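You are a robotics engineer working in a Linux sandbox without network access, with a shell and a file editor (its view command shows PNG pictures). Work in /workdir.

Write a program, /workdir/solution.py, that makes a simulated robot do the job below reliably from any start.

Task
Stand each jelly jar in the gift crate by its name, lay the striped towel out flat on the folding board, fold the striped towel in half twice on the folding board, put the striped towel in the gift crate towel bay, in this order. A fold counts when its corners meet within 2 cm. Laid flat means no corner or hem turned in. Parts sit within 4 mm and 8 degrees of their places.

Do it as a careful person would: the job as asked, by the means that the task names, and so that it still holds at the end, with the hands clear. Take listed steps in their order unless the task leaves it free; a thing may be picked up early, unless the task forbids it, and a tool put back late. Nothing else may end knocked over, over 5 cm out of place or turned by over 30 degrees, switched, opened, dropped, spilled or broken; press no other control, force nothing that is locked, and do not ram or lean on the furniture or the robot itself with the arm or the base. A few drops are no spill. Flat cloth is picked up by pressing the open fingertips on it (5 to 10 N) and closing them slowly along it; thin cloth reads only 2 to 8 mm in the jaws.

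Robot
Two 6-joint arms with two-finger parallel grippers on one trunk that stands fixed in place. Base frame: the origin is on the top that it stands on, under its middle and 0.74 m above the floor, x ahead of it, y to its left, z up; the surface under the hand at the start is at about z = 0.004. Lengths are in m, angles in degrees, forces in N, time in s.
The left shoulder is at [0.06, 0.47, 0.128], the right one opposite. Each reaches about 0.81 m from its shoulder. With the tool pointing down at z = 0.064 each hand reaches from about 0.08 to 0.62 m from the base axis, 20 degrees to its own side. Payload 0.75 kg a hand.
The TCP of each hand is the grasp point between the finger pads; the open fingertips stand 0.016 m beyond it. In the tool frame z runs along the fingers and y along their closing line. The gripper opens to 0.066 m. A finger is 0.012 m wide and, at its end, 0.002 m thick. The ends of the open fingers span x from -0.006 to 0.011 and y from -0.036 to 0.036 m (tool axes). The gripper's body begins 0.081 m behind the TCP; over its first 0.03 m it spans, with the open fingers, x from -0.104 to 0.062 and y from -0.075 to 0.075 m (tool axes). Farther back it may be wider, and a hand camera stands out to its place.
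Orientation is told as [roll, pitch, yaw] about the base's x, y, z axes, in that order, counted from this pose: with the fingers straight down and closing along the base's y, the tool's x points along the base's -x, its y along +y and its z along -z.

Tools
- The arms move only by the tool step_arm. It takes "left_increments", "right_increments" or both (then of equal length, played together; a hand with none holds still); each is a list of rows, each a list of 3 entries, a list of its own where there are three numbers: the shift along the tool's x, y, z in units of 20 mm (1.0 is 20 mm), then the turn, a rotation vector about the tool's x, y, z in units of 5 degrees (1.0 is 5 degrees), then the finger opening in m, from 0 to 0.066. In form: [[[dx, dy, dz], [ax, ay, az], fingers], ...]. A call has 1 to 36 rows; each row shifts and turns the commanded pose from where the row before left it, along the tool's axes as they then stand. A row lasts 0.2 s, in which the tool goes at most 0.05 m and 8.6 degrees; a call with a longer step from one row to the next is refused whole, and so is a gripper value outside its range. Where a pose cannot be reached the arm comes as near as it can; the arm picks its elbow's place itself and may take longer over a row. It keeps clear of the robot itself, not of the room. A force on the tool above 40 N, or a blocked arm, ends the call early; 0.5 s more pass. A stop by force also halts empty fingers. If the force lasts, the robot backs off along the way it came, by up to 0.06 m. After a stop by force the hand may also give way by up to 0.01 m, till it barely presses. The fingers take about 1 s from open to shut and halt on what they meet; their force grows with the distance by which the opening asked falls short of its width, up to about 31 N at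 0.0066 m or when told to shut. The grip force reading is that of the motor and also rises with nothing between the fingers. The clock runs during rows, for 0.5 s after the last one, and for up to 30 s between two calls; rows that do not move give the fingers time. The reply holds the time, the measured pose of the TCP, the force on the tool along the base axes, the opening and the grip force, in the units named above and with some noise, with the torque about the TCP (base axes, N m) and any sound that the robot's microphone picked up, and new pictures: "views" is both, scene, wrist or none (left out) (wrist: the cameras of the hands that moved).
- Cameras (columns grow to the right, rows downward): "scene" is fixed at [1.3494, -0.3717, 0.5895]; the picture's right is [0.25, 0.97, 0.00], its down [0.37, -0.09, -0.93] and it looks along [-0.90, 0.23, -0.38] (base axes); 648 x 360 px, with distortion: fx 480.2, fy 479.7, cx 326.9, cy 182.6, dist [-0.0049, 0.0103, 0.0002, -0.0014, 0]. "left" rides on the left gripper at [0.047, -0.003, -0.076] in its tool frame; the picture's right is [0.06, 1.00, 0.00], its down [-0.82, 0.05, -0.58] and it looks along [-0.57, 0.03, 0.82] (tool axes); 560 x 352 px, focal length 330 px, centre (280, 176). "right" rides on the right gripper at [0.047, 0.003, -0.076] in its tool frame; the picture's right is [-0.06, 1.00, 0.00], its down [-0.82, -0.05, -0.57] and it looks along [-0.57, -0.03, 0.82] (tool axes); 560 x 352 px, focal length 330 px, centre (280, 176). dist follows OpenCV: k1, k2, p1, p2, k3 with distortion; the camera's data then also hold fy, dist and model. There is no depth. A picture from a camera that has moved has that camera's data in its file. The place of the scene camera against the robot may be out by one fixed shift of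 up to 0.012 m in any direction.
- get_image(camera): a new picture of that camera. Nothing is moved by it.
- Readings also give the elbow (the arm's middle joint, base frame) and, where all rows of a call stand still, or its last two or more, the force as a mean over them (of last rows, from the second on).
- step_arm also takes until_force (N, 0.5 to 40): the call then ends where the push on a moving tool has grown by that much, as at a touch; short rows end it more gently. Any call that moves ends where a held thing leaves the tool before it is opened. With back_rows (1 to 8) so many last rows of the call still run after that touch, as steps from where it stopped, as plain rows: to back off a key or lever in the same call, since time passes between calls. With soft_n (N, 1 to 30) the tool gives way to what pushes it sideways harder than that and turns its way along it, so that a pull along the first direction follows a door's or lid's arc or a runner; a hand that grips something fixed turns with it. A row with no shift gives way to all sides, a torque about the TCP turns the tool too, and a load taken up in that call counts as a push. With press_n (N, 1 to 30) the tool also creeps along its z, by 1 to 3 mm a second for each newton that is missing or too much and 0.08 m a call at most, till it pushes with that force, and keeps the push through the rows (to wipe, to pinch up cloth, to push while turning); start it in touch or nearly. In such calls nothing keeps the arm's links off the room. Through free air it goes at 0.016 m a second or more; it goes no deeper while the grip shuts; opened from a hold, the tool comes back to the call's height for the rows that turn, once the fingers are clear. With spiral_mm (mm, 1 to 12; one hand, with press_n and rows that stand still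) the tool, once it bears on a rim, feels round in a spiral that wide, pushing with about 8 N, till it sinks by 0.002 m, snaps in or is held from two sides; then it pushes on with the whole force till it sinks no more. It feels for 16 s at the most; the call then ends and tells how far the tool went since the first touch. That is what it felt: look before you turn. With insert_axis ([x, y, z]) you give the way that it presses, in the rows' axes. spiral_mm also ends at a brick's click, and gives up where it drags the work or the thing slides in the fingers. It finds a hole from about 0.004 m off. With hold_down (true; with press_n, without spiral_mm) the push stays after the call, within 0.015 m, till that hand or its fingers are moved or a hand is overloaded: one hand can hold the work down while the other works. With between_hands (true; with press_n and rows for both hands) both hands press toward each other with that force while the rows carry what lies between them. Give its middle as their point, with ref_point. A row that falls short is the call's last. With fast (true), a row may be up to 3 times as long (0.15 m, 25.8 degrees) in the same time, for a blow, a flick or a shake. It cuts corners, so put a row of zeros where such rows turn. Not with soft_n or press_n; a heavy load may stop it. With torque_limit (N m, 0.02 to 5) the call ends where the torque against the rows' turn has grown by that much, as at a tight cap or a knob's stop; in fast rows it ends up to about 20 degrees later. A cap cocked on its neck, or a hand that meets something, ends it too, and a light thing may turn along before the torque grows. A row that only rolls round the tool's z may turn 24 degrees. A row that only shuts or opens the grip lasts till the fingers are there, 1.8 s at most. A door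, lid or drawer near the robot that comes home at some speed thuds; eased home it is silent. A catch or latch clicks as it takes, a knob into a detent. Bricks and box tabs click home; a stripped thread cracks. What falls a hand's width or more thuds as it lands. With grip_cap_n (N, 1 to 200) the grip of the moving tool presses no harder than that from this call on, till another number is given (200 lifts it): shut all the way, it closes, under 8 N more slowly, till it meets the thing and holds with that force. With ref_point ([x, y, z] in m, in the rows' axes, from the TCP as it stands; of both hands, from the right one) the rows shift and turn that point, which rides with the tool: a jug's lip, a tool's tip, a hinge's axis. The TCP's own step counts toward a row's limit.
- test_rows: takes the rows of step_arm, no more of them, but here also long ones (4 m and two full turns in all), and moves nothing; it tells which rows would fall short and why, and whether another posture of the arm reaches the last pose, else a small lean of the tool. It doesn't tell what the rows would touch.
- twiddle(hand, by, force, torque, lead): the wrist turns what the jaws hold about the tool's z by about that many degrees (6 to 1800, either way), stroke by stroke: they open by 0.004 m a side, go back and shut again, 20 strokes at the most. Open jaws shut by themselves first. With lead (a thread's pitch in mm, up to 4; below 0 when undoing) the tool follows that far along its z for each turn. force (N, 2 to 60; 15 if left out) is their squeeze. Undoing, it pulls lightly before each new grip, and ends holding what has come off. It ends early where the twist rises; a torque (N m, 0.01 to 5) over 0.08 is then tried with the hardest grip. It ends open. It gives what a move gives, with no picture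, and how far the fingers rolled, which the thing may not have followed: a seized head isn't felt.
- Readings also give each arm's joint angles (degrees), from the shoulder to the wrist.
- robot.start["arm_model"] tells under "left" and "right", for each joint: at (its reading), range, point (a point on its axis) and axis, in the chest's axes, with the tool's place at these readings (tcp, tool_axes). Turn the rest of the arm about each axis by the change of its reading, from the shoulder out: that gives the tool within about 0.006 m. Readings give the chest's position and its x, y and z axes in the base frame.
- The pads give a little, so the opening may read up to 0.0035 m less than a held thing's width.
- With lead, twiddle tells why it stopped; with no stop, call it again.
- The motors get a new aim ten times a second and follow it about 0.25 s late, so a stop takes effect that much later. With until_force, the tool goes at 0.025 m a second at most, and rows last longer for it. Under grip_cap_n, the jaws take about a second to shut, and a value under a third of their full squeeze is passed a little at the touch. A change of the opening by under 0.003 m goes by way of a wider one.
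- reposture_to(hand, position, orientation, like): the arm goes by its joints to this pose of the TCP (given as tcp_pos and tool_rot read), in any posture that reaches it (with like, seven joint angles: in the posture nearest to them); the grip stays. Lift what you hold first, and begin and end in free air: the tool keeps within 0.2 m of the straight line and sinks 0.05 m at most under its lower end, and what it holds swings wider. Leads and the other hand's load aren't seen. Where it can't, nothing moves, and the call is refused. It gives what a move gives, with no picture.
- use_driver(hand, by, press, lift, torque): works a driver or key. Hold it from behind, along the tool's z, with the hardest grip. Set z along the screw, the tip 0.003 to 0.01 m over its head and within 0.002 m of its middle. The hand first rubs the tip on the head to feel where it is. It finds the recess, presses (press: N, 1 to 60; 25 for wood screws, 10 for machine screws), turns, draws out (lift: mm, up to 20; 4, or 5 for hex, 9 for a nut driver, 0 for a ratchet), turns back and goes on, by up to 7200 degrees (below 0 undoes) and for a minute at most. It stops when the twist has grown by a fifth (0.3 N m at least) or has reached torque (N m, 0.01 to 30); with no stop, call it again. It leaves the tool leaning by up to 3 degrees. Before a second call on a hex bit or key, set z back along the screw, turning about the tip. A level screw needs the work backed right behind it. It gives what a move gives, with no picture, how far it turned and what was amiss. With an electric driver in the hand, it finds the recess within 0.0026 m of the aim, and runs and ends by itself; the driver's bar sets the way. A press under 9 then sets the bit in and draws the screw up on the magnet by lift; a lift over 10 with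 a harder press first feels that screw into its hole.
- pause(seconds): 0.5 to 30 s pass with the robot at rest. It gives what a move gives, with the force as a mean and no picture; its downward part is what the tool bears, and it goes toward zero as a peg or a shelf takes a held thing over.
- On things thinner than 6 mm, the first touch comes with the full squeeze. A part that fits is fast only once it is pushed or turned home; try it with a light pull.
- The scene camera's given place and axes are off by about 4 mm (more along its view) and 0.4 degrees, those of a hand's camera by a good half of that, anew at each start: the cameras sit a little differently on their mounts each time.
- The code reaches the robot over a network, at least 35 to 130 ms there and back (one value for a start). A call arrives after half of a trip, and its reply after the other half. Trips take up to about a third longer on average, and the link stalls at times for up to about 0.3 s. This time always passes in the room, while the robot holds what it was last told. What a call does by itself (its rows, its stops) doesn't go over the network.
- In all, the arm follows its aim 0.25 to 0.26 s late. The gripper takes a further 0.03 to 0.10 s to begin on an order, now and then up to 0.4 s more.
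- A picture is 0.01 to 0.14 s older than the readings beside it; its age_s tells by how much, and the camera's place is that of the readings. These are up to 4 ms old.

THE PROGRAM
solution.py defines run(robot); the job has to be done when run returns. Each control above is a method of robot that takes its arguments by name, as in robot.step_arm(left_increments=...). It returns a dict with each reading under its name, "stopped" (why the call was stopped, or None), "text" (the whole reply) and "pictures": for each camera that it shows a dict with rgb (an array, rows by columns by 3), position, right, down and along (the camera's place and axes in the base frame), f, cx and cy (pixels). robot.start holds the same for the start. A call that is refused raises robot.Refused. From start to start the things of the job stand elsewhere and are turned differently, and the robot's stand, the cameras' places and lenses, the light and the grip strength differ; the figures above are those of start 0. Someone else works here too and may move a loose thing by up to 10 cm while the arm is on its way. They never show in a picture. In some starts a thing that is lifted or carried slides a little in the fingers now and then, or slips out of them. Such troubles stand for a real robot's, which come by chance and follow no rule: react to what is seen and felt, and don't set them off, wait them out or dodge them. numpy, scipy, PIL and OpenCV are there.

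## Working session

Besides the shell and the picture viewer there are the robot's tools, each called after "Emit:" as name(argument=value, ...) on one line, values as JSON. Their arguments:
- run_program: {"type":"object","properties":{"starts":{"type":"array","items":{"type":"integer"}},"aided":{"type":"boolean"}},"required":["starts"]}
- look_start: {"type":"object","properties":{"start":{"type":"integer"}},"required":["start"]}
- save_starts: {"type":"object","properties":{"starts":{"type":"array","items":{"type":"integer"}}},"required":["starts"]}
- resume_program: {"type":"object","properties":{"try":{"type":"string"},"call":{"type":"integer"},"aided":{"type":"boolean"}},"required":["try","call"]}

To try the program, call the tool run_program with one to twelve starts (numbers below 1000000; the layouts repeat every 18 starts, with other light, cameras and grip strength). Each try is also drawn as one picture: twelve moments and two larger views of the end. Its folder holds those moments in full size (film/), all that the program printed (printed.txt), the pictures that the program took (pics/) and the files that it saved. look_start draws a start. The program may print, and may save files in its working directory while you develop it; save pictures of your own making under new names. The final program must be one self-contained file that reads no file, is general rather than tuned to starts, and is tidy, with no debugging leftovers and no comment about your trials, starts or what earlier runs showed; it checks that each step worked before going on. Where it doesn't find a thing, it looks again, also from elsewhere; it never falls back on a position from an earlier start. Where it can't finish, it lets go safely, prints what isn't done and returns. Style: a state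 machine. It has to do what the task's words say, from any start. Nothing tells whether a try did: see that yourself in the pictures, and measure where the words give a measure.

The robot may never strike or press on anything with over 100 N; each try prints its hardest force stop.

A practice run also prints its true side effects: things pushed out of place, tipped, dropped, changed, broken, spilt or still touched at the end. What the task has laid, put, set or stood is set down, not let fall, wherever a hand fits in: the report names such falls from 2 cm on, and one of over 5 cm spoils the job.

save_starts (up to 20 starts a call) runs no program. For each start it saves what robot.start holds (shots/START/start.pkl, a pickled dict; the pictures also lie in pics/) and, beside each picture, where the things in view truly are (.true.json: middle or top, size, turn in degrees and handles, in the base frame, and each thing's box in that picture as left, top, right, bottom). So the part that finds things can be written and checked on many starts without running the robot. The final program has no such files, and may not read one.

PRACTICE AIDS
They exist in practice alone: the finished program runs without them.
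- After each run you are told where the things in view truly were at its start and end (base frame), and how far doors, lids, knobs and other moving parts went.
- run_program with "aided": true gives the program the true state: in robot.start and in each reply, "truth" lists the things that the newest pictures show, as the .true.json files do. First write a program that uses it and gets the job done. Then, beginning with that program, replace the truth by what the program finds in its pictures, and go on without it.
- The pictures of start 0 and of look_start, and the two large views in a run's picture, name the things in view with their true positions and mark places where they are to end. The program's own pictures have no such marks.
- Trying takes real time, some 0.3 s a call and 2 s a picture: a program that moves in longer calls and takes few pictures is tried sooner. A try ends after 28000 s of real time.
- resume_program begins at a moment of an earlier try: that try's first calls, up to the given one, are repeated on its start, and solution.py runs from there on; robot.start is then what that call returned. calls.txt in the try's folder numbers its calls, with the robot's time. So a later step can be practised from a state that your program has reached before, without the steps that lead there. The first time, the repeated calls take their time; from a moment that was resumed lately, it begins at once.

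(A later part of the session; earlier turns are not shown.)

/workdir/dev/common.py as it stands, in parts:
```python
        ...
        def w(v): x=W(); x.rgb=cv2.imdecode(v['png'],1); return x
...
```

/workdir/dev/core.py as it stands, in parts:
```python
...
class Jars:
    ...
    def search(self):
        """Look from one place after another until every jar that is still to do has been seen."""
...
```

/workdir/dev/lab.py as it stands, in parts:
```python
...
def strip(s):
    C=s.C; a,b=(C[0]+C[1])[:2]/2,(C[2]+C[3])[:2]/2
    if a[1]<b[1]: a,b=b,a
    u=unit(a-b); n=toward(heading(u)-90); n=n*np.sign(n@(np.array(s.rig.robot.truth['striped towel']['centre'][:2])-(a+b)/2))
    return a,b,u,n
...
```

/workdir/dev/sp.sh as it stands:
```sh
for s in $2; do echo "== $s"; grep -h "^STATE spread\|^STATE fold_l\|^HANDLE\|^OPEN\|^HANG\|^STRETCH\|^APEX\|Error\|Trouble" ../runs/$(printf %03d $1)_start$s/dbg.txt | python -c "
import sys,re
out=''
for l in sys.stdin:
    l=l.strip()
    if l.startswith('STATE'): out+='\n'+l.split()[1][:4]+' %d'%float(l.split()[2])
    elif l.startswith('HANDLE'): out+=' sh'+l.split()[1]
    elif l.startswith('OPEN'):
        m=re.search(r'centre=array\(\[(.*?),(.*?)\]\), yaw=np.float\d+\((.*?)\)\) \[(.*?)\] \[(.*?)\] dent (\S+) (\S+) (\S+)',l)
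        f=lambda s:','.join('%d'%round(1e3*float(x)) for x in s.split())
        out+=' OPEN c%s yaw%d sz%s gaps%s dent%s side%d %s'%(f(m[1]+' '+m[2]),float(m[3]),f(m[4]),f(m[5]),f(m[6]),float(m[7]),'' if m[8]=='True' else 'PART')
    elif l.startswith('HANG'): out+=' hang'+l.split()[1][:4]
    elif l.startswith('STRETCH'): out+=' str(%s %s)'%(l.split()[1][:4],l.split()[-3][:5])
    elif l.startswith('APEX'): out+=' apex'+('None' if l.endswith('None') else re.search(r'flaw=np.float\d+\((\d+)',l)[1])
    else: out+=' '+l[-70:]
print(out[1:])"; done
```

Emit:
run_program(starts=[18,20,23,24,25,27,28,29,30,32,33,35], aided=true)

```text
start 18: the program ran to its end; ended at 849 s after 536 calls; force stops 0; side effects: none; picture: runs/076_start18/film.png
truly, at the start (base frame, m): cherry jelly jar middle [0.158, 0.366, 0.032], turned 126.0 degrees; peach jelly jar middle [0.076, 0.221, 0.032], turned 45.0 degrees; grape jelly jar middle [0.002, 0.319, 0.032], turned 115.0 degrees; mint jelly jar middle [0.161, 0.205, 0.032], turned 68.0 degrees; striped towel middle [0.313, -0.366, 0.02], its own corners [[0.209, -0.391, 0.017], [0.257, -0.363, 0.001], [0.318, -0.275, 0.009], [0.277, -0.421, 0.001]], 23% lying open; folding board top [0.31, -0.095, 0.004], turned 90.0 degrees; gift crate towel bay top [0.345, 0.242, 0.006], turned 90.0 degrees; gift crate middle [0.345, 0.29, 0.021], turned 90.0 degrees
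truly, at the end (base frame, m): cherry jelly jar middle [0.252, 0.403, 0.038], turned 154.0 degrees; peach jelly jar middle [0.313, 0.403, 0.038], turned 90.0 degrees; grape jelly jar middle [0.375, 0.402, 0.038], turned -166.0 degrees; mint jelly jar middle [0.438, 0.402, 0.038], turned 97.0 degrees; striped towel middle [0.34, 0.253, 0.013], its own corners [[0.284, 0.318, 0.009], [0.286, 0.317, 0.012], [0.279, 0.313, 0.007], [0.277, 0.315, 0.007]], 23% lying open; folding board top [0.31, -0.095, 0.004], turned 90.0 degrees; gift crate towel bay top [0.345, 0.242, 0.006], turned 90.0 degrees; gift crate middle [0.345, 0.29, 0.021], turned 90.0 degrees
survey@0 jars@23 spread@190 fold_le@683 check_s@724 fold_ac@733 check_s@745 fold_ac@750 stow@780 pat@825 check@841 [take_out  10] take_ou@843

start 20: the program ran to its end; ended at 884 s after 560 calls; force stops 0; side effects: none; picture: runs/076_start20/film.png
truly, at the start (base frame, m): cherry jelly jar middle [0.16, 0.224, 0.032], turned 153.0 degrees; peach jelly jar middle [0.153, 0.114, 0.032], turned -76.0 degrees; grape jelly jar middle [0.217, 0.399, 0.032], turned -114.0 degrees; mint jelly jar middle [0.085, 0.084, 0.032], turned 101.0 degrees; striped towel middle [0.349, -0.545, 0.017], its own corners [[0.235, -0.59, 0.01], [0.293, -0.526, 0.001], [0.381, -0.439, 0.001], [0.393, -0.586, 0.041]], 30% lying open; folding board top [0.31, -0.195, 0.004], turned 90.0 degrees; gift crate towel bay top [0.345, 0.142, 0.006], turned 90.0 degrees; gift crate middle [0.345, 0.19, 0.021], turned 90.0 degrees
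truly, at the end (base frame, m): cherry jelly jar middle [0.252, 0.304, 0.038], turned -174.0 degrees; peach jelly jar middle [0.315, 0.305, 0.038], turned -40.0 degrees; grape jelly jar middle [0.376, 0.304, 0.038], turned -125.0 degrees; mint jelly jar middle [0.439, 0.305, 0.038], turned 146.0 degrees; striped towel middle [0.35, 0.146, 0.017], its own corners [[0.274, 0.168, 0.016], [0.288, 0.194, 0.007], [0.28, 0.188, 0.008], [0.276, 0.191, 0.008]], 24% lying open; folding board top [0.31, -0.195, 0.004], turned 90.0 degrees; gift crate towel bay top [0.345, 0.142, 0.006], turned 90.0 degrees; gift crate middle [0.345, 0.19, 0.021], turned 90.0 degrees
survey@0 jars@24 spread@152 fold_le@289 check_s@330 fold_ac@339 check_s@351 fold_ac@356 check_s@377 fold_ac@381 check_s@402 fold_ac@406 check_s@428 fold_ac@431 check_s@442 fold_ac@447 stow@477 pat@520 check@535 [take_out  19] take_ou@537 spread@572 fold_le@717 check_s@761 fold_ac@770 check_s@783 fold_ac@787 stow@818 pat@861 check@876 [take_out  31] take_ou@878

start 23: the program ran to its end; ended at 765 s after 490 calls; force stops 1, the hardest at 40 N; side effects: none; picture: runs/076_start23/film.png
truly, at the start (base frame, m): cherry jelly jar middle [0.167, 0.081, 0.032], turned -29.0 degrees; peach jelly jar middle [0.063, -0.129, 0.032], turned -46.0 degrees; grape jelly jar middle [0.127, 0.276, 0.032], turned 72.0 degrees; mint jelly jar middle [0.085, 0.074, 0.032], turned 36.0 degrees; striped towel middle [0.307, -0.465, 0.023], its own corners [[0.215, -0.511, 0.003], [0.257, -0.456, 0.003], [0.384, -0.395, 0.007], [0.27, -0.48, 0.046]], 21% lying open; folding board top [0.31, -0.195, 0.004], turned 90.0 degrees; gift crate towel bay top [0.345, 0.142, 0.006], turned 90.0 degrees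; gift crate middle [0.345, 0.19, 0.021], turned 90.0 degrees
truly, at the end (base frame, m): cherry jelly jar middle [0.252, 0.302, 0.038], turned 6.0 degrees; peach jelly jar middle [0.316, 0.303, 0.038], turned 22.0 degrees; grape jelly jar middle [0.376, 0.304, 0.038], turned 102.0 degrees; mint jelly jar middle [0.439, 0.302, 0.038], turned 82.0 degrees; striped towel middle [0.238, -0.175, 0.005], its own corners [[0.369, -0.35, 0.005], [0.118, -0.353, 0.004], [0.109, 0.0, 0.002], [0.354, -0.008, 0.005]], 99% lying open; folding board top [0.31, -0.195, 0.004], turned 90.0 degrees; gift crate towel bay top [0.345, 0.142, 0.006], turned 90.0 degrees; gift crate middle [0.345, 0.19, 0.021], turned 90.0 degrees
survey@0 jars@21 spread@171

start 24: the program ran to its end; ended at 749 s after 456 calls; force stops 1, the hardest at 51 N; side effects: none; picture: runs/076_start24/film.png
truly, at the start (base frame, m): cherry jelly jar middle [0.002, 0.207, 0.032], turned 1.0 degrees; peach jelly jar middle [0.006, -0.094, 0.032], turned -90.0 degrees; grape jelly jar middle [0.071, 0.326, 0.032], turned -125.0 degrees; mint jelly jar middle [-0.002, 0.106, 0.032], turned 110.0 degrees; striped towel middle [0.358, -0.449, 0.02], its own corners [[0.266, -0.512, 0.003], [0.271, -0.437, 0.011], [0.416, -0.344, 0.005], [0.338, -0.448, 0.035]], 22% lying open; folding board top [0.26, -0.195, 0.004], turned 90.0 degrees; gift crate towel bay top [0.295, 0.142, 0.006], turned 90.0 degrees; gift crate middle [0.295, 0.19, 0.021], turned 90.0 degrees
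truly, at the end (base frame, m): cherry jelly jar middle [0.203, 0.302, 0.038], turned 64.0 degrees; peach jelly jar middle [0.266, 0.302, 0.038], turned 58.0 degrees; grape jelly jar middle [0.326, 0.305, 0.038], turned -57.0 degrees; mint jelly jar middle [0.389, 0.302, 0.038], turned 0.0 degrees; striped towel middle [0.346, -0.185, 0.005], its own corners [[0.229, 0.001, 0.005], [0.464, -0.03, 0.001], [0.464, -0.372, 0.002], [0.231, -0.339, 0.005]], 100% lying open; folding board top [0.26, -0.195, 0.004], turned 90.0 degrees; gift crate towel bay top [0.295, 0.142, 0.006], turned 90.0 degrees; gift crate middle [0.295, 0.19, 0.021], turned 90.0 degrees
survey@0 jars@23 spread@189

start 25: the program ran to its end; ended at 748 s after 497 calls; force stops 0; side effects: none; picture: runs/076_start25/film.png
truly, at the start (base frame, m): cherry jelly jar middle [0.06, 0.251, 0.032], turned 95.0 degrees; peach jelly jar middle [0.053, 0.175, 0.032], turned -159.0 degrees; grape jelly jar middle [0.224, 0.447, 0.032], turned 153.0 degrees; mint jelly jar middle [0.103, 0.047, 0.032], turned 24.0 degrees; striped towel middle [0.4, -0.412, 0.02], its own corners [[0.287, -0.41, 0.011], [0.337, -0.403, 0.001], [0.423, -0.338, 0.009], [0.361, -0.43, 0.012]], 22% lying open; folding board top [0.31, -0.145, 0.004], turned 90.0 degrees; gift crate towel bay top [0.345, 0.192, 0.006], turned 90.0 degrees; gift crate middle [0.345, 0.24, 0.021], turned 90.0 degrees
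truly, at the end (base frame, m): cherry jelly jar middle [0.252, 0.354, 0.038], turned 139.0 degrees; peach jelly jar middle [0.314, 0.355, 0.038], turned -106.0 degrees; grape jelly jar middle [0.377, 0.354, 0.038], turned 96.0 degrees; mint jelly jar middle [0.439, 0.355, 0.038], turned 19.0 degrees; striped towel middle [0.275, -0.037, 0.018], its own corners [[0.209, 0.014, 0.005], [0.211, 0.014, 0.016], [0.256, 0.015, 0.005], [0.235, 0.026, 0.008]], 18% lying open; folding board top [0.31, -0.145, 0.004], turned 90.0 degrees; gift crate towel bay top [0.345, 0.192, 0.006], turned 90.0 degrees; gift crate middle [0.345, 0.24, 0.021], turned 90.0 degrees
survey@0 jars@22 spread@168 fold_le@514 check_s@557 fold_ac@566 check_s@578 fold_ac@583 check_s@603 fold_ac@606 check_s@626 fold_ac@630 stow@659 pat@699 check@713 [take_out  37] take_ou@716

start 27: the program ran to its end; ended at 888 s after 568 calls; force stops 0; side effects: none; picture: runs/076_start27/film.png
truly, at the start (base frame, m): cherry jelly jar middle [0.047, 0.101, 0.032], turned -165.0 degrees; peach jelly jar middle [0.095, -0.012, 0.032], turned 97.0 degrees; grape jelly jar middle [0.023, 0.236, 0.032], turned -84.0 degrees; mint jelly jar middle [0.135, 0.153, 0.032], turned -49.0 degrees; striped towel middle [0.383, -0.441, 0.019], its own corners [[0.288, -0.491, 0.005], [0.297, -0.42, 0.009], [0.428, -0.351, 0.001], [0.362, -0.479, 0.027]], 23% lying open; folding board top [0.31, -0.145, 0.004], turned 90.0 degrees; gift crate towel bay top [0.345, 0.192, 0.006], turned 90.0 degrees; gift crate middle [0.345, 0.24, 0.021], turned 90.0 degrees
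truly, at the end (base frame, m): cherry jelly jar middle [0.253, 0.354, 0.038], turned -123.0 degrees; peach jelly jar middle [0.314, 0.354, 0.038], turned 122.0 degrees; grape jelly jar middle [0.376, 0.354, 0.038], turned -27.0 degrees; mint jelly jar middle [0.44, 0.352, 0.038], turned -12.0 degrees; striped towel middle [0.34, 0.192, 0.013], its own corners [[0.286, 0.256, 0.014], [0.271, 0.255, 0.017], [0.251, 0.222, 0.007], [0.28, 0.265, 0.01]], 25% lying open; folding board top [0.31, -0.145, 0.004], turned 90.0 degrees; gift crate towel bay top [0.345, 0.192, 0.006], turned 90.0 degrees; gift crate middle [0.345, 0.24, 0.021], turned 90.0 degrees
survey@0 jars@23 spread@139 fold_le@352 check_s@393 fold_ac@401 check_s@413 fold_ac@418 stow@446 pat@487 check@501 [done  23] take_ou@508 spread@535 fold_le@728 check_s@770 fold_ac@779 check_s@791 fold_ac@795 stow@824 pat@866 check@880 [take_out  52] take_ou@882

start 28: the program ran to its end; ended at 949 s after 579 calls; force stops 0; side effects: none; picture: runs/076_start28/film.png
truly, at the start (base frame, m): cherry jelly jar middle [-0.005, 0.184, 0.032], turned 110.0 degrees; peach jelly jar middle [0.067, 0.079, 0.032], turned -6.0 degrees; grape jelly jar middle [0.142, 0.261, 0.032], turned -78.0 degrees; mint jelly jar middle [0.136, 0.155, 0.032], turned -167.0 degrees; striped towel middle [0.372, -0.465, 0.02], its own corners [[0.277, -0.529, 0.017], [0.305, -0.462, 0.001], [0.388, -0.368, 0.001], [0.352, -0.523, 0.032]], 25% lying open; folding board top [0.31, -0.145, 0.004], turned 90.0 degrees; gift crate towel bay top [0.345, 0.192, 0.006], turned 90.0 degrees; gift crate middle [0.345, 0.24, 0.021], turned 90.0 degrees
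truly, at the end (base frame, m): cherry jelly jar middle [0.252, 0.354, 0.038], turned 169.0 degrees; peach jelly jar middle [0.05, 0.136, 0.022], turned 22.0 degrees; grape jelly jar middle [0.377, 0.354, 0.038], turned -54.0 degrees; mint jelly jar middle [0.439, 0.354, 0.038], turned -130.0 degrees; striped towel middle [0.372, -0.465, 0.02], its own corners [[0.277, -0.529, 0.017], [0.305, -0.462, 0.001], [0.388, -0.368, 0.001], [0.352, -0.523, 0.032]], 25% lying open; folding board top [0.31, -0.145, 0.004], turned 90.0 degrees; gift crate towel bay top [0.345, 0.192, 0.006], turned 90.0 degrees; gift crate middle [0.345, 0.24, 0.021], turned 90.0 degrees
survey@0 jars@22 Trouble in jars: no jar of peach is seen standing in reach
Trouble in jars: no jar of peach is seen standing in reach
Trouble in jars: no jar of peach is seen standing in reach
Trouble in jars: no jar of peach is seen standing in reach
Trouble in jars: no jar of peach is seen standing in reach
Trouble in jars: no jar of peach is seen standing in reach
Trouble in jars: no jar of peach is seen standing in reach
Trouble in jars: no jar of peach is seen standing in reach
Trouble in jars: no jar of peach is seen standing in reach
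Trouble in jars: no jar of peach is seen standing in reach
Trouble in jars: no jar of peach is seen standing in reach
Trouble in jars: no jar of peach is seen standing in reach
Trouble in jars: no jar of peach is seen standing in reach
Trouble in jars: no jar of peach is seen standing in reach
Trouble in jars: no jar of peach is seen standing in reach

start 29: the program ran to its end; ended at 830 s after 542 calls; force stops 1, the hardest at 40 N; side effects: none; picture: runs/076_start29/film.png
truly, at the start (base frame, m): cherry jelly jar middle [0.015, 0.235, 0.032], turned 152.0 degrees; peach jelly jar middle [0.153, 0.11, 0.032], turned -51.0 degrees; grape jelly jar middle [0.081, 0.314, 0.032], turned 58.0 degrees; mint jelly jar middle [0.139, 0.228, 0.032], turned 98.0 degrees; striped towel middle [0.398, -0.468, 0.018], its own corners [[0.317, -0.56, 0.001], [0.326, -0.5, 0.001], [0.388, -0.358, 0.004], [0.419, -0.487, 0.025]], 28% lying open; folding board top [0.31, -0.145, 0.004], turned 90.0 degrees; gift crate towel bay top [0.345, 0.192, 0.006], turned 90.0 degrees; gift crate middle [0.345, 0.24, 0.021], turned 90.0 degrees
truly, at the end (base frame, m): cherry jelly jar middle [0.251, 0.353, 0.038], turned -147.0 degrees; peach jelly jar middle [0.314, 0.355, 0.038], turned -14.0 degrees; grape jelly jar middle [0.376, 0.353, 0.038], turned 136.0 degrees; mint jelly jar middle [0.44, 0.354, 0.038], turned 131.0 degrees; striped towel middle [0.429, -0.155, 0.006], its own corners [[0.282, -0.006, 0.005], [0.52, 0.035, 0.015], [0.484, -0.299, 0.001], [0.348, -0.354, 0.006]], 86% lying open; folding board top [0.31, -0.145, 0.004], turned 90.0 degrees; gift crate towel bay top [0.345, 0.192, 0.006], turned 90.0 degrees; gift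 crate middle [0.345, 0.24, 0.021], turned 90.0 degrees
survey@0 jars@23 spread@151 fold_le@295 check_s@339 fold_ac@348 check_s@360 fold_ac@364 check_s@385 fold_ac@388 check_s@409 fold_ac@412 check_s@433 fold_ac@436 check_s@457 fold_ac@460 check_s@481 fold_ac@485 check_s@505 fold_ac@509 spread@509

start 30: the program ran to its end; ended at 760 s after 485 calls; force stops 2, the hardest at 40 N; side effects: none; picture: runs/076_start30/film.png
truly, at the start (base frame, m): cherry jelly jar middle [-0.005, 0.258, 0.032], turned 72.0 degrees; peach jelly jar middle [0.08, 0.143, 0.032], turned -74.0 degrees; grape jelly jar middle [0.247, 0.533, 0.032], turned -174.0 degrees; mint jelly jar middle [0.142, 0.256, 0.032], turned 111.0 degrees; striped towel middle [0.352, -0.379, 0.019], its own corners [[0.297, -0.479, 0.011], [0.288, -0.414, 0.001], [0.343, -0.29, 0.001], [0.341, -0.42, 0.012]], 24% lying open; folding board top [0.31, -0.045, 0.004], turned 90.0 degrees; gift crate towel bay top [0.345, 0.292, 0.006], turned 90.0 degrees; gift crate middle [0.345, 0.34, 0.021], turned 90.0 degrees
truly, at the end (base frame, m): cherry jelly jar middle [0.254, 0.454, 0.038], turned 137.0 degrees; peach jelly jar middle [0.316, 0.455, 0.038], turned -33.0 degrees; grape jelly jar middle [0.378, 0.456, 0.038], turned 125.0 degrees; mint jelly jar middle [0.439, 0.452, 0.038], turned 101.0 degrees; striped towel middle [0.295, -0.033, 0.006], its own corners [[0.166, -0.212, 0.005], [0.421, -0.21, 0.005], [0.421, 0.144, 0.01], [0.194, 0.12, 0.016]], 98% lying open; folding board top [0.31, -0.045, 0.004], turned 90.0 degrees; gift crate towel bay top [0.345, 0.292, 0.006], turned 90.0 degrees; gift crate middle [0.345, 0.34, 0.021], turned 90.0 degrees
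survey@0 jars@23 spread@226

start 32: the program ran to its end; ended at 764 s after 439 calls; force stops 0; side effects: none; picture: runs/076_start32/film.png
truly, at the start (base frame, m): cherry jelly jar middle [0.108, 0.275, 0.032], turned -164.0 degrees; peach jelly jar middle [0.046, 0.091, 0.032], turned -88.0 degrees; grape jelly jar middle [0.035, 0.329, 0.032], turned -169.0 degrees; mint jelly jar middle [0.166, 0.151, 0.032], turned 122.0 degrees; striped towel middle [0.387, -0.465, 0.02], its own corners [[0.275, -0.493, 0.028], [0.326, -0.466, 0.001], [0.459, -0.406, 0.001], [0.387, -0.522, 0.019]], 27% lying open; folding board top [0.31, -0.145, 0.004], turned 90.0 degrees; gift crate towel bay top [0.345, 0.192, 0.006], turned 90.0 degrees; gift crate middle [0.345, 0.24, 0.021], turned 90.0 degrees
truly, at the end (base frame, m): cherry jelly jar middle [0.254, 0.353, 0.038], turned -128.0 degrees; peach jelly jar middle [0.316, 0.355, 0.038], turned -136.0 degrees; grape jelly jar middle [0.377, 0.355, 0.038], turned -90.0 degrees; mint jelly jar middle [0.44, 0.354, 0.038], turned 154.0 degrees; striped towel middle [0.225, -0.192, 0.023], its own corners [[0.159, -0.096, 0.006], [0.229, -0.165, 0.015], [0.21, -0.271, 0.005], [0.253, -0.094, 0.012]], 23% lying open; folding board top [0.31, -0.145, 0.004], turned 90.0 degrees; gift crate towel bay top [0.345, 0.192, 0.006], turned 90.0 degrees; gift crate middle [0.345, 0.24, 0.021], turned 90.0 degrees
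survey@0 jars@23 spread@148 Trouble in spread: the right camera finds no view of [0.27 0.35 0.01]
take_ou@664 spread@698

start 33: the program ran to its end; ended at 769 s after 447 calls; force stops 0; side effects: none; picture: runs/076_start33/film.png
truly, at the start (base frame, m): cherry jelly jar middle [0.073, 0.222, 0.032], turned -98.0 degrees; peach jelly jar middle [0.086, -0.037, 0.032], turned -89.0 degrees; grape jelly jar middle [0.119, 0.332, 0.032], turned 108.0 degrees; mint jelly jar middle [0.155, 0.205, 0.032], turned 141.0 degrees; striped towel middle [0.339, -0.46, 0.02], its own corners [[0.25, -0.527, 0.021], [0.27, -0.451, 0.001], [0.37, -0.382, 0.001], [0.334, -0.473, 0.034]], 24% lying open; folding board top [0.31, -0.145, 0.004], turned 90.0 degrees; gift crate towel bay top [0.345, 0.192, 0.006], turned 90.0 degrees; gift crate middle [0.345, 0.24, 0.021], turned 90.0 degrees
truly, at the end (base frame, m): cherry jelly jar middle [0.253, 0.354, 0.038], turned -54.0 degrees; peach jelly jar middle [0.316, 0.353, 0.038], turned -53.0 degrees; grape jelly jar middle [0.376, 0.356, 0.038], turned 143.0 degrees; mint jelly jar middle [0.44, 0.355, 0.038], turned 171.0 degrees; striped towel middle [0.19, -0.113, 0.008], its own corners [[0.118, -0.304, 0.001], [0.321, -0.266, 0.005], [0.28, 0.079, 0.012], [0.156, 0.016, 0.008]], 77% lying open; folding board top [0.31, -0.145, 0.004], turned 90.0 degrees; gift crate towel bay top [0.345, 0.192, 0.006], turned 90.0 degrees; gift crate middle [0.345, 0.24, 0.021], turned 90.0 degrees
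survey@0 jars@23 spread@140 fold_le@349 check_s@392 spread@401 fold_le@586 check_s@625 spread@634

start 35: the program ran to its end; ended at 819 s after 510 calls; force stops 1, the hardest at 51 N; side effects: none; picture: runs/076_start35/film.png
truly, at the start (base frame, m): cherry jelly jar middle [0.081, 0.219, 0.032], turned 71.0 degrees; peach jelly jar middle [0.098, 0.082, 0.032], turned 0.0 degrees; grape jelly jar middle [0.153, 0.246, 0.032], turned 1.0 degrees; mint jelly jar middle [0.161, 0.162, 0.032], turned 84.0 degrees; striped towel middle [0.325, -0.464, 0.018], its own corners [[0.236, -0.493, 0.004], [0.265, -0.468, 0.001], [0.371, -0.397, 0.006], [0.338, -0.509, 0.033]], 27% lying open; folding board top [0.31, -0.195, 0.004], turned 90.0 degrees; gift crate towel bay top [0.345, 0.142, 0.006], turned 90.0 degrees; gift crate middle [0.345, 0.19, 0.021], turned 90.0 degrees
truly, at the end (base frame, m): cherry jelly jar middle [0.252, 0.305, 0.038], turned 117.0 degrees; peach jelly jar middle [0.314, 0.305, 0.038], turned 45.0 degrees; grape jelly jar middle [0.376, 0.304, 0.038], turned 32.0 degrees; mint jelly jar middle [0.439, 0.305, 0.038], turned 117.0 degrees; striped towel middle [0.244, -0.143, 0.011], its own corners [[0.3, -0.068, 0.011], [0.297, -0.061, 0.007], [0.3, -0.05, 0.005], [0.236, -0.087, 0.005]], 27% lying open; folding board top [0.31, -0.195, 0.004], turned 90.0 degrees; gift crate towel bay top [0.345, 0.142, 0.006], turned 90.0 degrees; gift crate middle [0.345, 0.19, 0.021], turned 90.0 degrees
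survey@0 jars@22 spread@139 fold_le@319 check_s@358 spread@366 fold_le@711 check_s@754 fold_ac@763 check_s@775 fold_ac@780 stow@810 spread@813
```

```bash
cd /workdir/dev; for s in 18 20 25 27 29 33 35; do echo == $s; grep -h "^RESULT\|^NOTE tip\|^NOTE SCOOPED\|^NOTE LEFT" ../runs/076_start$s/dbg.txt | python -c "
import sys,re
o=''
for l in sys.stdin:
    l=l.strip().replace(', ',',')
    if l.startswith('RESULT'):
        k={'(0.12,0.347)':'STRIP','(0.12,0.165)':'PACK','(0.11,0.14)':'BAY0','(0.116,0.155)':'BAY1'}[l.split()[1]]
        m=re.search(r'0-1 (\S+) 3-2 (\S+) 0-3 (\S+) 1-2 (\S+) spread (\d+) open \S+ top (\d+).*size.,(\S+?\]),.gaps.,(\S+?\]),.dent.,(\d+),np.(.)',l)
        if not m: o+='\n'+l[:80]; continue
        if k=='STRIP' and o.rsplit('\n',1)[-1].startswith('STRIP'): o+=' |'; continue
        o+='\n%s %s %s %s sz%s g%s d%s %s'%(k,m[1],m[2],'' if k=='STRIP' else m[3]+' '+m[4]+' SP'+m[5]+' top'+m[6],m[7],m[8],m[9],m[10])
    elif 'tip' in l: w=l.split(); o+=' %s(%s,%s)'%(w[2][0],w[4],w[8]) if w[2]!='shut' else ''
    elif 'SCOOPED' in l: o+=' w'+re.search(r',(\S+?)\] C',l.split(']] ')[1])[1]
    else: o+=' behind'+re.findall(r'\((\d+)\)',l)[-1]
print(o[1:])"; done; grep -h "passed its limit\|blocked" ../runs/076*/dbg.txt | cut -c1-250
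```

```text
== 18
STRIP [3,-1,1] [3,-1,0]  sz[129,354] g[2,2,6,2] d4 T | t(-12.0,2.0) r(2.4,2.0) w0.0023
PACK [-1,8,-1] [3,-1,1] [3,0,2] [7,-9,4] SP12 top21 sz[132,174] g[4,1,1,2] d7 T behind0
BAY0 [-7,2,-2] [-1,3,-1] [10,9,6] [16,10,7] SP20 top39 sz[130,170] g[5,8,27,24] d18 T
BAY1 [-2,1,-3] [-2,2,0] [7,3,2] [7,4,5] SP10 top32 sz[129,172] g[3,6,25,15] d19 T
== 20
STRIP [-13,12,-8] [-2,8,-5]  sz[127,359] g[1,2,4,2] d7 T | t(-11.4,2.2) r(-3.2,0.7) w0.0019 | t(-13.8,2.2) r(-2.3,0.9) w0.0019 | t(-12.4,2.2) r(-3.5,0.9) w0.0019 | | t(-10.7,2.0) r(-1.8,1.0) w0.0025
PACK [-10,11,-3] [6,-12,7] [-10,15,-11] [6,-8,-1] SP21 top30 sz[131,178] g[2,4,9,4] d8 T behind0
BAY0 [-3,-17,-8] [4,7,7] [-8,-15,-17] [-1,9,-2] SP24 top40 sz[130,176] g[26,26,2,7] d23 T
BAY1 [-5,-16,-7] [1,7,4] [-6,-13,-13] [0,10,-2] SP19 top33 sz[131,174] g[25,22,3,7] d20 T
STRIP [-4,2,-8] [1,-2,-9]  sz[128,354] g[1,2,2,3] d4 T | t(-11.2,2.7) r(1.1,1.0) w0.0025
PACK [-3,0,-5] [-1,-2,2] [5,6,-7] [7,4,0] SP10 top21 sz[131,177] g[4,2,4,4] d4 T behind180
BAY0 [-17,-30,5] [-2,2,4] [-8,-25,0] [7,7,-1] SP35 top41 sz[144,165] g[29,37,12,25] d21 T
BAY1 [-14,-26,9] [-4,3,0] [-2,-23,8] [8,6,-1] SP31 top40 sz[146,168] g[24,30,15,21] d18 T
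== 25
STRIP [-2,-14,6] [10,-12,-2]  sz[128,357] g[1,1,7,1] d9 T | t(-12.4,1.3) r(0.6,0.1) w0.0019 | t(-13.2,2.2) r(-0.8,0.3) w0.0019 | t(-13.0,2.4) r(2.5,0.4) w0.0023
PACK [0,17,-14] [10,-12,0] [-11,13,2] [-1,-16,16] SP23 top31 sz[132,175] g[1,2,9,3] d8 T behind0
BAY0 [-9,-4,-13] [24,29,-6] [-3,-12,3] [30,21,10] SP38 top33 sz[129,180] g[23,17,2,1] d17 T
BAY1 [-9,-4,-12] [24,27,-9] [-3,-13,3] [30,18,6] SP37 top30 sz[131,182] g[21,19,3,4] d17 T
== 27
STRIP [1,0,2] [21,-4,2]  sz[132,354] g[3,6,8,3] d6 T | t(-11.9,2.7) r(-1.7,1.5) w0.0025
PACK [-2,2,-3] [21,-4,2] [-5,-8,1] [18,-14,6] SP24 top25 sz[133,176] g[1,4,9,4] d6 T behind0
BAY0 [1,0,-5] [4,25,15] [1,-5,2] [4,20,22] SP30 top36 sz[130,176] g[17,15,1,3] d16 T
BAY1 [2,-1,-5] [6,22,0] [-1,-8,2] [3,15,7] SP23 top27 sz[127,175] g[13,8,1,0] d13 T
STRIP [1,-2,2] [5,-1,1]  sz[129,357] g[2,3,3,2] d3 T | t(-12.5,2.2) r(-1.1,1.4) w0.0025
PACK [0,4,-7] [5,0,2] [-8,-4,1] [-3,-8,10] SP14 top21 sz[134,179] g[6,8,6,7] d8 T behind0
BAY0 [7,2,-2] [28,39,6] [8,-7,11] [29,30,19] SP51 top36 sz[132,173] g[4,7,21,27] d18 T
BAY1 [15,1,-3] [29,43,3] [6,-9,4] [20,33,10] SP52 top28 sz[134,174] g[3,5,25,20] d16 T
== 29
STRIP [-2,8,-1] [0,8,-6]  sz[128,355] g[1,5,4,2] d4 T | t(-10.5,1.6) r(-1.1,0.8) w0.0 | t(-13.1,1.9) r(-1.3,0.9) w0.0 | t(-12.4,3.1) r(3.4,0.8) w0.0019 | t(-12.7,2.1) r(-1.6,0.8) w0.0 | t(-12.9,2.6) r(-0.7,0.9) w0.0 | t(-13.6,1.8) r(-1.2,0.8) w0.0 |
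== 33
STRIP [1,-2,1] [17,-4,0]  sz[129,356] g[14,5,5,1] d12 T |
== 35
STRIP [-21,-13,1] [4,-13,3]  sz[138,361] g[16,17,19,6] d15 T | | t(-10.9,1.9) r(-1.1,1.5) w0.0023
PACK [3,-7,4] [-64,-37,0] [64,19,6] [-3,-11,2] SP74 top27 sz[135,178] g[5,6,12,6] d11 T
#486 t757 lift_off<drag<draw  L3 [0.1328, -0.012, 0.0223] [2.1, 1.8, -79.2] F[-1.0, 2.1, 3.2] w0.0087 R3 [0.1304, -0.3445, 0.0311] [2.6, -1.2, 39.6] F[0.6, 2.0, 3.7] w0.0084 stopped in row 3 (right hand): the force on the tool passed its limit at 40 
#206 t289 release<lay_flat<open_diagonal  L7 [0.1333, -0.0572, 0.0272] [3.2, -0.8, -56.0] F[-0.9, 5.6, -0.5] w0.0502 R7 [0.1276, -0.3444, 0.0281] [-0.5, 0.3, 84.8] F[-0.6, 2.0, 0.9] w0.0499 stopped in row 5 (right hand): the arm was blocked (arm near
#270 t403 close_in<come_down<drag  L2 [0.3299, -0.0726, 0.022] [3.0, -6.2, -63.2] F[10.8, -21.7, 3.4] w0.008 R2 [0.3008, -0.3787, 0.0221] [-0.4, -1.6, 16.8] F[-1.8, -0.5, 3.7] w0.008 stopped in row 2 (right hand): the force on the tool passed its lim
#431 t696 release<lay_flat<open_diagonal  L7 [0.1368, -0.0561, 0.0258] [3.0, -0.8, -55.9] F[-1.1, 6.0, -1.5] w0.0499 R7 [0.1218, -0.3412, 0.0316] [-0.3, 0.2, 84.7] F[-2.7, 2.0, 1.9] w0.0506 stopped in row 6 (right hand): the arm was blocked (hand on 
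#397 t573 settle<lay<open_diagonal  L1 [0.162, 0.0033, 0.2558] [3.5, 0.4, -93.0] F[-2.1, 2.6, -5.1] w0.0041 R1 [0.164, -0.3224, 0.2681] [2.9, 3.9, -86.7] F[-1.8, 5.0, -3.3] w0.003 stopped in row 1 (left hand): the force on the tool passed its limit a
#232 t293 open_diagonal<handle<spread {'until_force': 12} R3 [0.2488, -0.1381, 0.2855] [-5.3, 1.4, -85.4] F[-4.5, 0.0, -6.3] w0.0023 stopped in row 2 (right hand): the force on the tool passed its limit at 40 N (the readings are from after the stop);
STRETCH stopped in row 2 (right hand): the force on the tool passed its limit at 40 N (the readings are from after the stop); the commanded pose is now the measured one 0.23066332841673878 0.0046 0.0023
#298 t408 carry<lay<lay_flat  L12 [0.151, 0.0881, 0.2661] [1.4, -1.1, -128.4] F[-2.2, 2.7, -6.1] w0.0038 R12 [0.1479, -0.195, 0.2639] [3.4, 0.2, 90.7] F[-0.8, 2.5, -4.3] w0.0038 stopped in row 2 (left hand): the force on the tool passed its limit at 
#185 t241 release<lay_flat<open_diagonal  L7 [0.1399, -0.0515, 0.0258] [-2.7, 2.8, -50.6] F[0.3, -0.3, -0.9] w0.0497 R7 [0.1284, -0.344, 0.0274] [-1.2, 0.6, 90.0] F[-3.2, -2.2, -0.5] w0.0497 stopped in row 5 (right hand): the arm was blocked (arm nea
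#376 t586 close_in<come_down<pinch  R2 [0.3262, -0.2575, 0.0223] [0.8, -2.5, -22.3] F[-0.3, -0.2, 4.2] w0.0511 stopped in row 2 (right hand): the force on the tool passed its limit at 51 N (the readings are from after the stop); the commanded pose is
#428 t678 release<lay_flat<open_diagonal  L7 [0.1413, -0.0508, 0.0259] [-2.5, 2.9, -50.5] F[0.9, 0.1, -1.0] w0.0502 R7 [0.1274, -0.3431, 0.0288] [-1.1, 0.2, 90.0] F[-2.7, -1.9, 1.1] w0.0497 stopped in row 5 (right hand): the arm was blocked (arm near
```

```bash
cd /workdir/dev; ./sp.sh 76 "18 20 23 24 25 27 29 30 32 33 35" | sed 's/spre //; s/str(None 0.355)//; s/OPEN //' | cut -c1-100
```

```text
== 18
190 sh0.21 hang0.26 str(stop 0.302) apex14
295 sh0.79 c415,-66 yaw-3 sz232,335 gaps12,21,23,28 dent34 side1 
339 sh0.79 c226,-90 yaw0 sz205,353 gaps4,5,16,3 dent16 side1 
377 sh0.77 c409,-84 yaw-3 sz210,351 gaps6,7,19,7 dent19 side1  hang0.33  apex8
496 sh0.82 c235,-116 yaw0 sz241,345 gaps16,14,22,12 dent25 side-1 
518 sh1.0 c290,-90 yaw0 sz253,353 gaps4,3,22,4 dent11 side1 
540 sh0.99 c238,-88 yaw0 sz251,354 gaps4,3,26,3 dent13 side1 
565 sh0.97 c400,-79 yaw-5 sz249,353 gaps1,2,24,6 dent21 side1 
606 sh0.85 c228,-86 yaw3 sz223,353 gaps6,4,3,11 dent15 side-1 
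629 sh0.95 c278,-92 yaw0 sz248,354 gaps7,3,1,13 dent15 side-1 
652 sh0.93 c232,-77 yaw1 sz244,354 gaps10,3,2,10 dent14 side-1 
674 sh1.0 c293,-83 yaw0 sz252,354 gaps1,2,1,2 dent2 side-1 
fold 683
== 20
152 sh0.29 hang0.38  apex11
257 sh0.86 c227,-209 yaw-4 sz243,348 gaps21,8,12,22 dent30 side-1 
280 sh1.0 c285,-186 yaw1 sz252,355 gaps7,4,3,2 dent6 side-1 
fold 289
572 sh0.26 hang0.34  apex7
687 sh0.93 c396,-190 yaw0 sz246,347 gaps7,6,6,8 dent8 side-1 
709 sh0.99 c290,-184 yaw-1 sz251,353 gaps3,4,4,2 dent4 side1 
fold 717
== 23
171 sh0.2 hang0.29  apex10
279 sh0.65
321 sh0.56 hang0.36  apex8
433 sh0.37 hangNone
461 sh0.37 hang0.37  apex8
561 sh0.75 c233,-210 yaw0 sz214,349 gaps26,2,33,15 dent24 side-1 
604 sh0.86 c416,-167 yaw0 sz224,352 gaps2,4,4,5 dent14 side1 
631 sh0.98 c312,-175 yaw0 sz249,353 gaps3,3,14,6 dent8 side1 
651 sh0.99 c395,-187 yaw-1 sz254,352 gaps2,4,12,6 dent8 side1 
673 sh0.98 c298,-176 yaw0 sz250,354 gaps2,1,12,3 dent7 side1 
712 sh0.87 c241,-186 yaw3 sz222,356 gaps4,2,9,6 dent11 side-1 
735 sh1.0 c297,-177 yaw1 sz252,354 gaps0,2,7,1 dent7 side1 
757
== 24
189 sh0.2 hang0.38  apex15
290 sh0.53 hang0.35  apex61
387 sh0.84 c220,-213 yaw-7 sz232,346 gaps38,10,8,5 dent34 side-1 
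409 sh0.97 c255,-186 yaw2 sz248,354 gaps29,5,4,2 dent23 side-1 
430 sh0.96 c225,-179 yaw-4 sz247,354 gaps14,4,8,5 dent14 side-1 
452 sh0.97 c224,-178 yaw-4 sz248,354 gaps17,4,8,3 dent16 side-1 
493 sh0.82 c354,-185 yaw3 sz222,349 gaps24,25,13,5 dent16 side-1 
534 sh0.88 c227,-196 yaw0 sz233,352 gaps7,5,5,14 dent14 side-1 
558 sh0.88 c216,-173 yaw0 sz232,354 gaps1,5,3,20 dent20 side-1 
578 sh0.93 c250,-182 yaw1 sz245,354 gaps17,5,1,19 dent20 side-1 
599 sh0.92 c221,-172 yaw0 sz238,354 gaps11,5,3,4 dent10 side-1  hang0.39  apex52
697 sh0.84 c235,-207 yaw1 sz225,347 gaps1,12,17,6 dent15 side-1 
718 sh0.87 c222,-179 yaw-3 sz227,353 gaps1,6,20,10 dent13 side1 
741
== 25
168 sh0.21 hang0.26  apexNone
250 sh0.39 hang0.38  apex52
354 sh0.77 c215,-156 yaw0 sz227,341 gaps32,3,57,11 dent40 side1 
394 sh0.79 c414,-121 yaw-7 sz223,353 gaps8,8,41,2 dent42 side1 
436 sh0.85 c216,-154 yaw-4 sz226,354 gaps16,3,27,5 dent20 side-1 
459 sh0.99 c274,-140 yaw2 sz252,354 gaps10,3,23,2 dent12 side1 
482 sh0.98 c403,-131 yaw-4 sz256,355 gaps8,4,23,3 dent24 side1 
507 sh0.98 c284,-129 yaw-1 sz251,354 gaps2,2,11,4 dent10 side1 
fold 514
== 27
139 sh0.23 hang0.37 str(stop 0.337)
205 sh0.3 hang0.35  apex9
317 sh0.93 c407,-140 yaw0 sz246,346 gaps6,8,21,8 dent17 side1 
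343 sh0.98 c299,-132 yaw0 sz251,351 gaps3,8,2,3 dent6 side1 
fold 352
535 sh0.26 hang0.36  apex6
657 sh0.76 c418,-124 yaw-5 sz217,345 gaps4,8,22,9 dent34 side1 
698 sh0.91 c224,-143 yaw0 sz241,352 gaps13,3,18,1 dent20 side-1 
721 sh0.99 c297,-144 yaw0 sz252,353 gaps2,1,5,1 dent3 side-1 
fold 728
== 29
151 sh0.28 hang0.32  apex15
263 sh0.89 c226,-169 yaw-5 sz240,346 gaps25,8,14,13 dent23 side-1 
286 sh0.99 c281,-139 yaw0 sz250,354 gaps8,6,3,3 dent8 side-1 
fold 295
509 sh0.5 hang0.30  apexNone
586 sh0.12 hangNone
602 sh0.07 hang0.32  apexNone
694 sh0.33 hang0.39  apex66
821
== 30
226 sh0.22 hang0.29 str(stop 0.230)
304 sh0.25 hang0.31  apex73
416 sh0.37 hang0.35  apex61
532 sh0.66 hang0.37  apex5
643 sh0.77 c224,-52 yaw0 sz214,344 gaps6,17,11,7 dent15 side-1 
684 sh0.86 c403,-38 yaw2 sz223,349 gaps6,1,2,30 dent32 side1 
709 sh0.98 c298,-24 yaw3 sz249,354 gaps4,2,3,24 dent14 side-1 
730 sh0.98 c233,-26 yaw4 sz248,354 gaps3,1,2,22 dent14 side-1 
753
== 32
148 sh0.25 hang0.37  apex6
257 sh0.86 c402,-156 yaw1 sz246,316 gaps3,10,4,1 dent7 side1 
285 sh0.89 c300,-130 yaw-2 sz250,318 gaps2,7,3,1 dent7 side1 
305 sh0.89 c386,-140 yaw0 sz252,317 gaps3,3,2,3 dent4 side1 
330 sh0.9 c295,-130 yaw-1 sz253,319 gaps3,3,3,1 dent3 side1 
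369 sh0.8 c407,-148 yaw0 sz245,317 gaps2,5,23,2 dent30 side1 
411 sh0.85 c210,-162 yaw3 sz244,318 gaps6,6,3,16 dent16 side-1 
435 sh0.88 c291,-146 yaw1 sz249,321 gaps6,2,2,12 dent12 side-1 
457 sh0.89 c245,-136 yaw0 sz250,319 gaps2,3,2,4 dent3 side-1 
480 sh0.9 c293,-140 yaw0 sz252,320 gaps2,3,3,2 dent3 side1  hang0.30  apex7
594 sh0.77 c229,-154 yaw2 sz227,354 gaps19,12,23,21 dent34 side-1 
635 uble(f"the {self.name} camera finds no view of {np.round(target, 2)}") <run_path>.Trouble: the r
698 sh0.2 hang0.26
754
== 33
140 sh0.24 hang0.26 
209 sh0.36 hang0.39  apex6
318 sh0.94 c230,-143 yaw0 sz247,349 gaps16,6,7,5 dent12 side-1 
342 sh0.98 c298,-141 yaw1 sz250,354 gaps9,2,1,5 dent7 side-1 
fold 349
401 sh0.5 hang0.37  apex8
506 sh0.87 c403,-152 yaw2 sz244,347 gaps9,29,12,22 dent33 side1 
534 sh0.99 c301,-129 yaw0 sz252,354 gaps3,4,7,22 dent12 side-1 
556 sh0.98 c236,-121 yaw2 sz249,353 gaps3,3,6,22 dent13 side-1 
579 sh0.99 c300,-134 yaw0 sz251,354 gaps3,1,6,5 dent6 side-1 
fold 586
634 sh0.5 hang0.32  apexNone
717 sh0.75 c397,-122 yaw20 sz234,368 gaps9,93,8,46 dent69 side1 
761
== 35
139 sh0.26 hang0.27  apex8
242 sh0.73 c217,-203 yaw2 sz210,354 gaps19,6,21,11 dent21 side-1 
283 sh0.85 c402,-175 yaw-1 sz231,353 gaps2,10,11,3 dent21 side1 
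310 sh0.99 c303,-174 yaw0 sz250,354 gaps3,0,7,4 dent5 side1 
fold 319
366 sh0.5 hang0.33  apexNone
453 sh0.5 hang0.34 str(stop 0.303) apex50
570 sh0.46 hang0.33  apex8
679 sh0.83 c231,-192 yaw0 sz226,345 gaps1,5,13,11 dent24 side-1 
702 sh0.98 c280,-186 yaw1 sz250,352 gaps5,1,3,5 dent3 side-1 
fold 711
813
```

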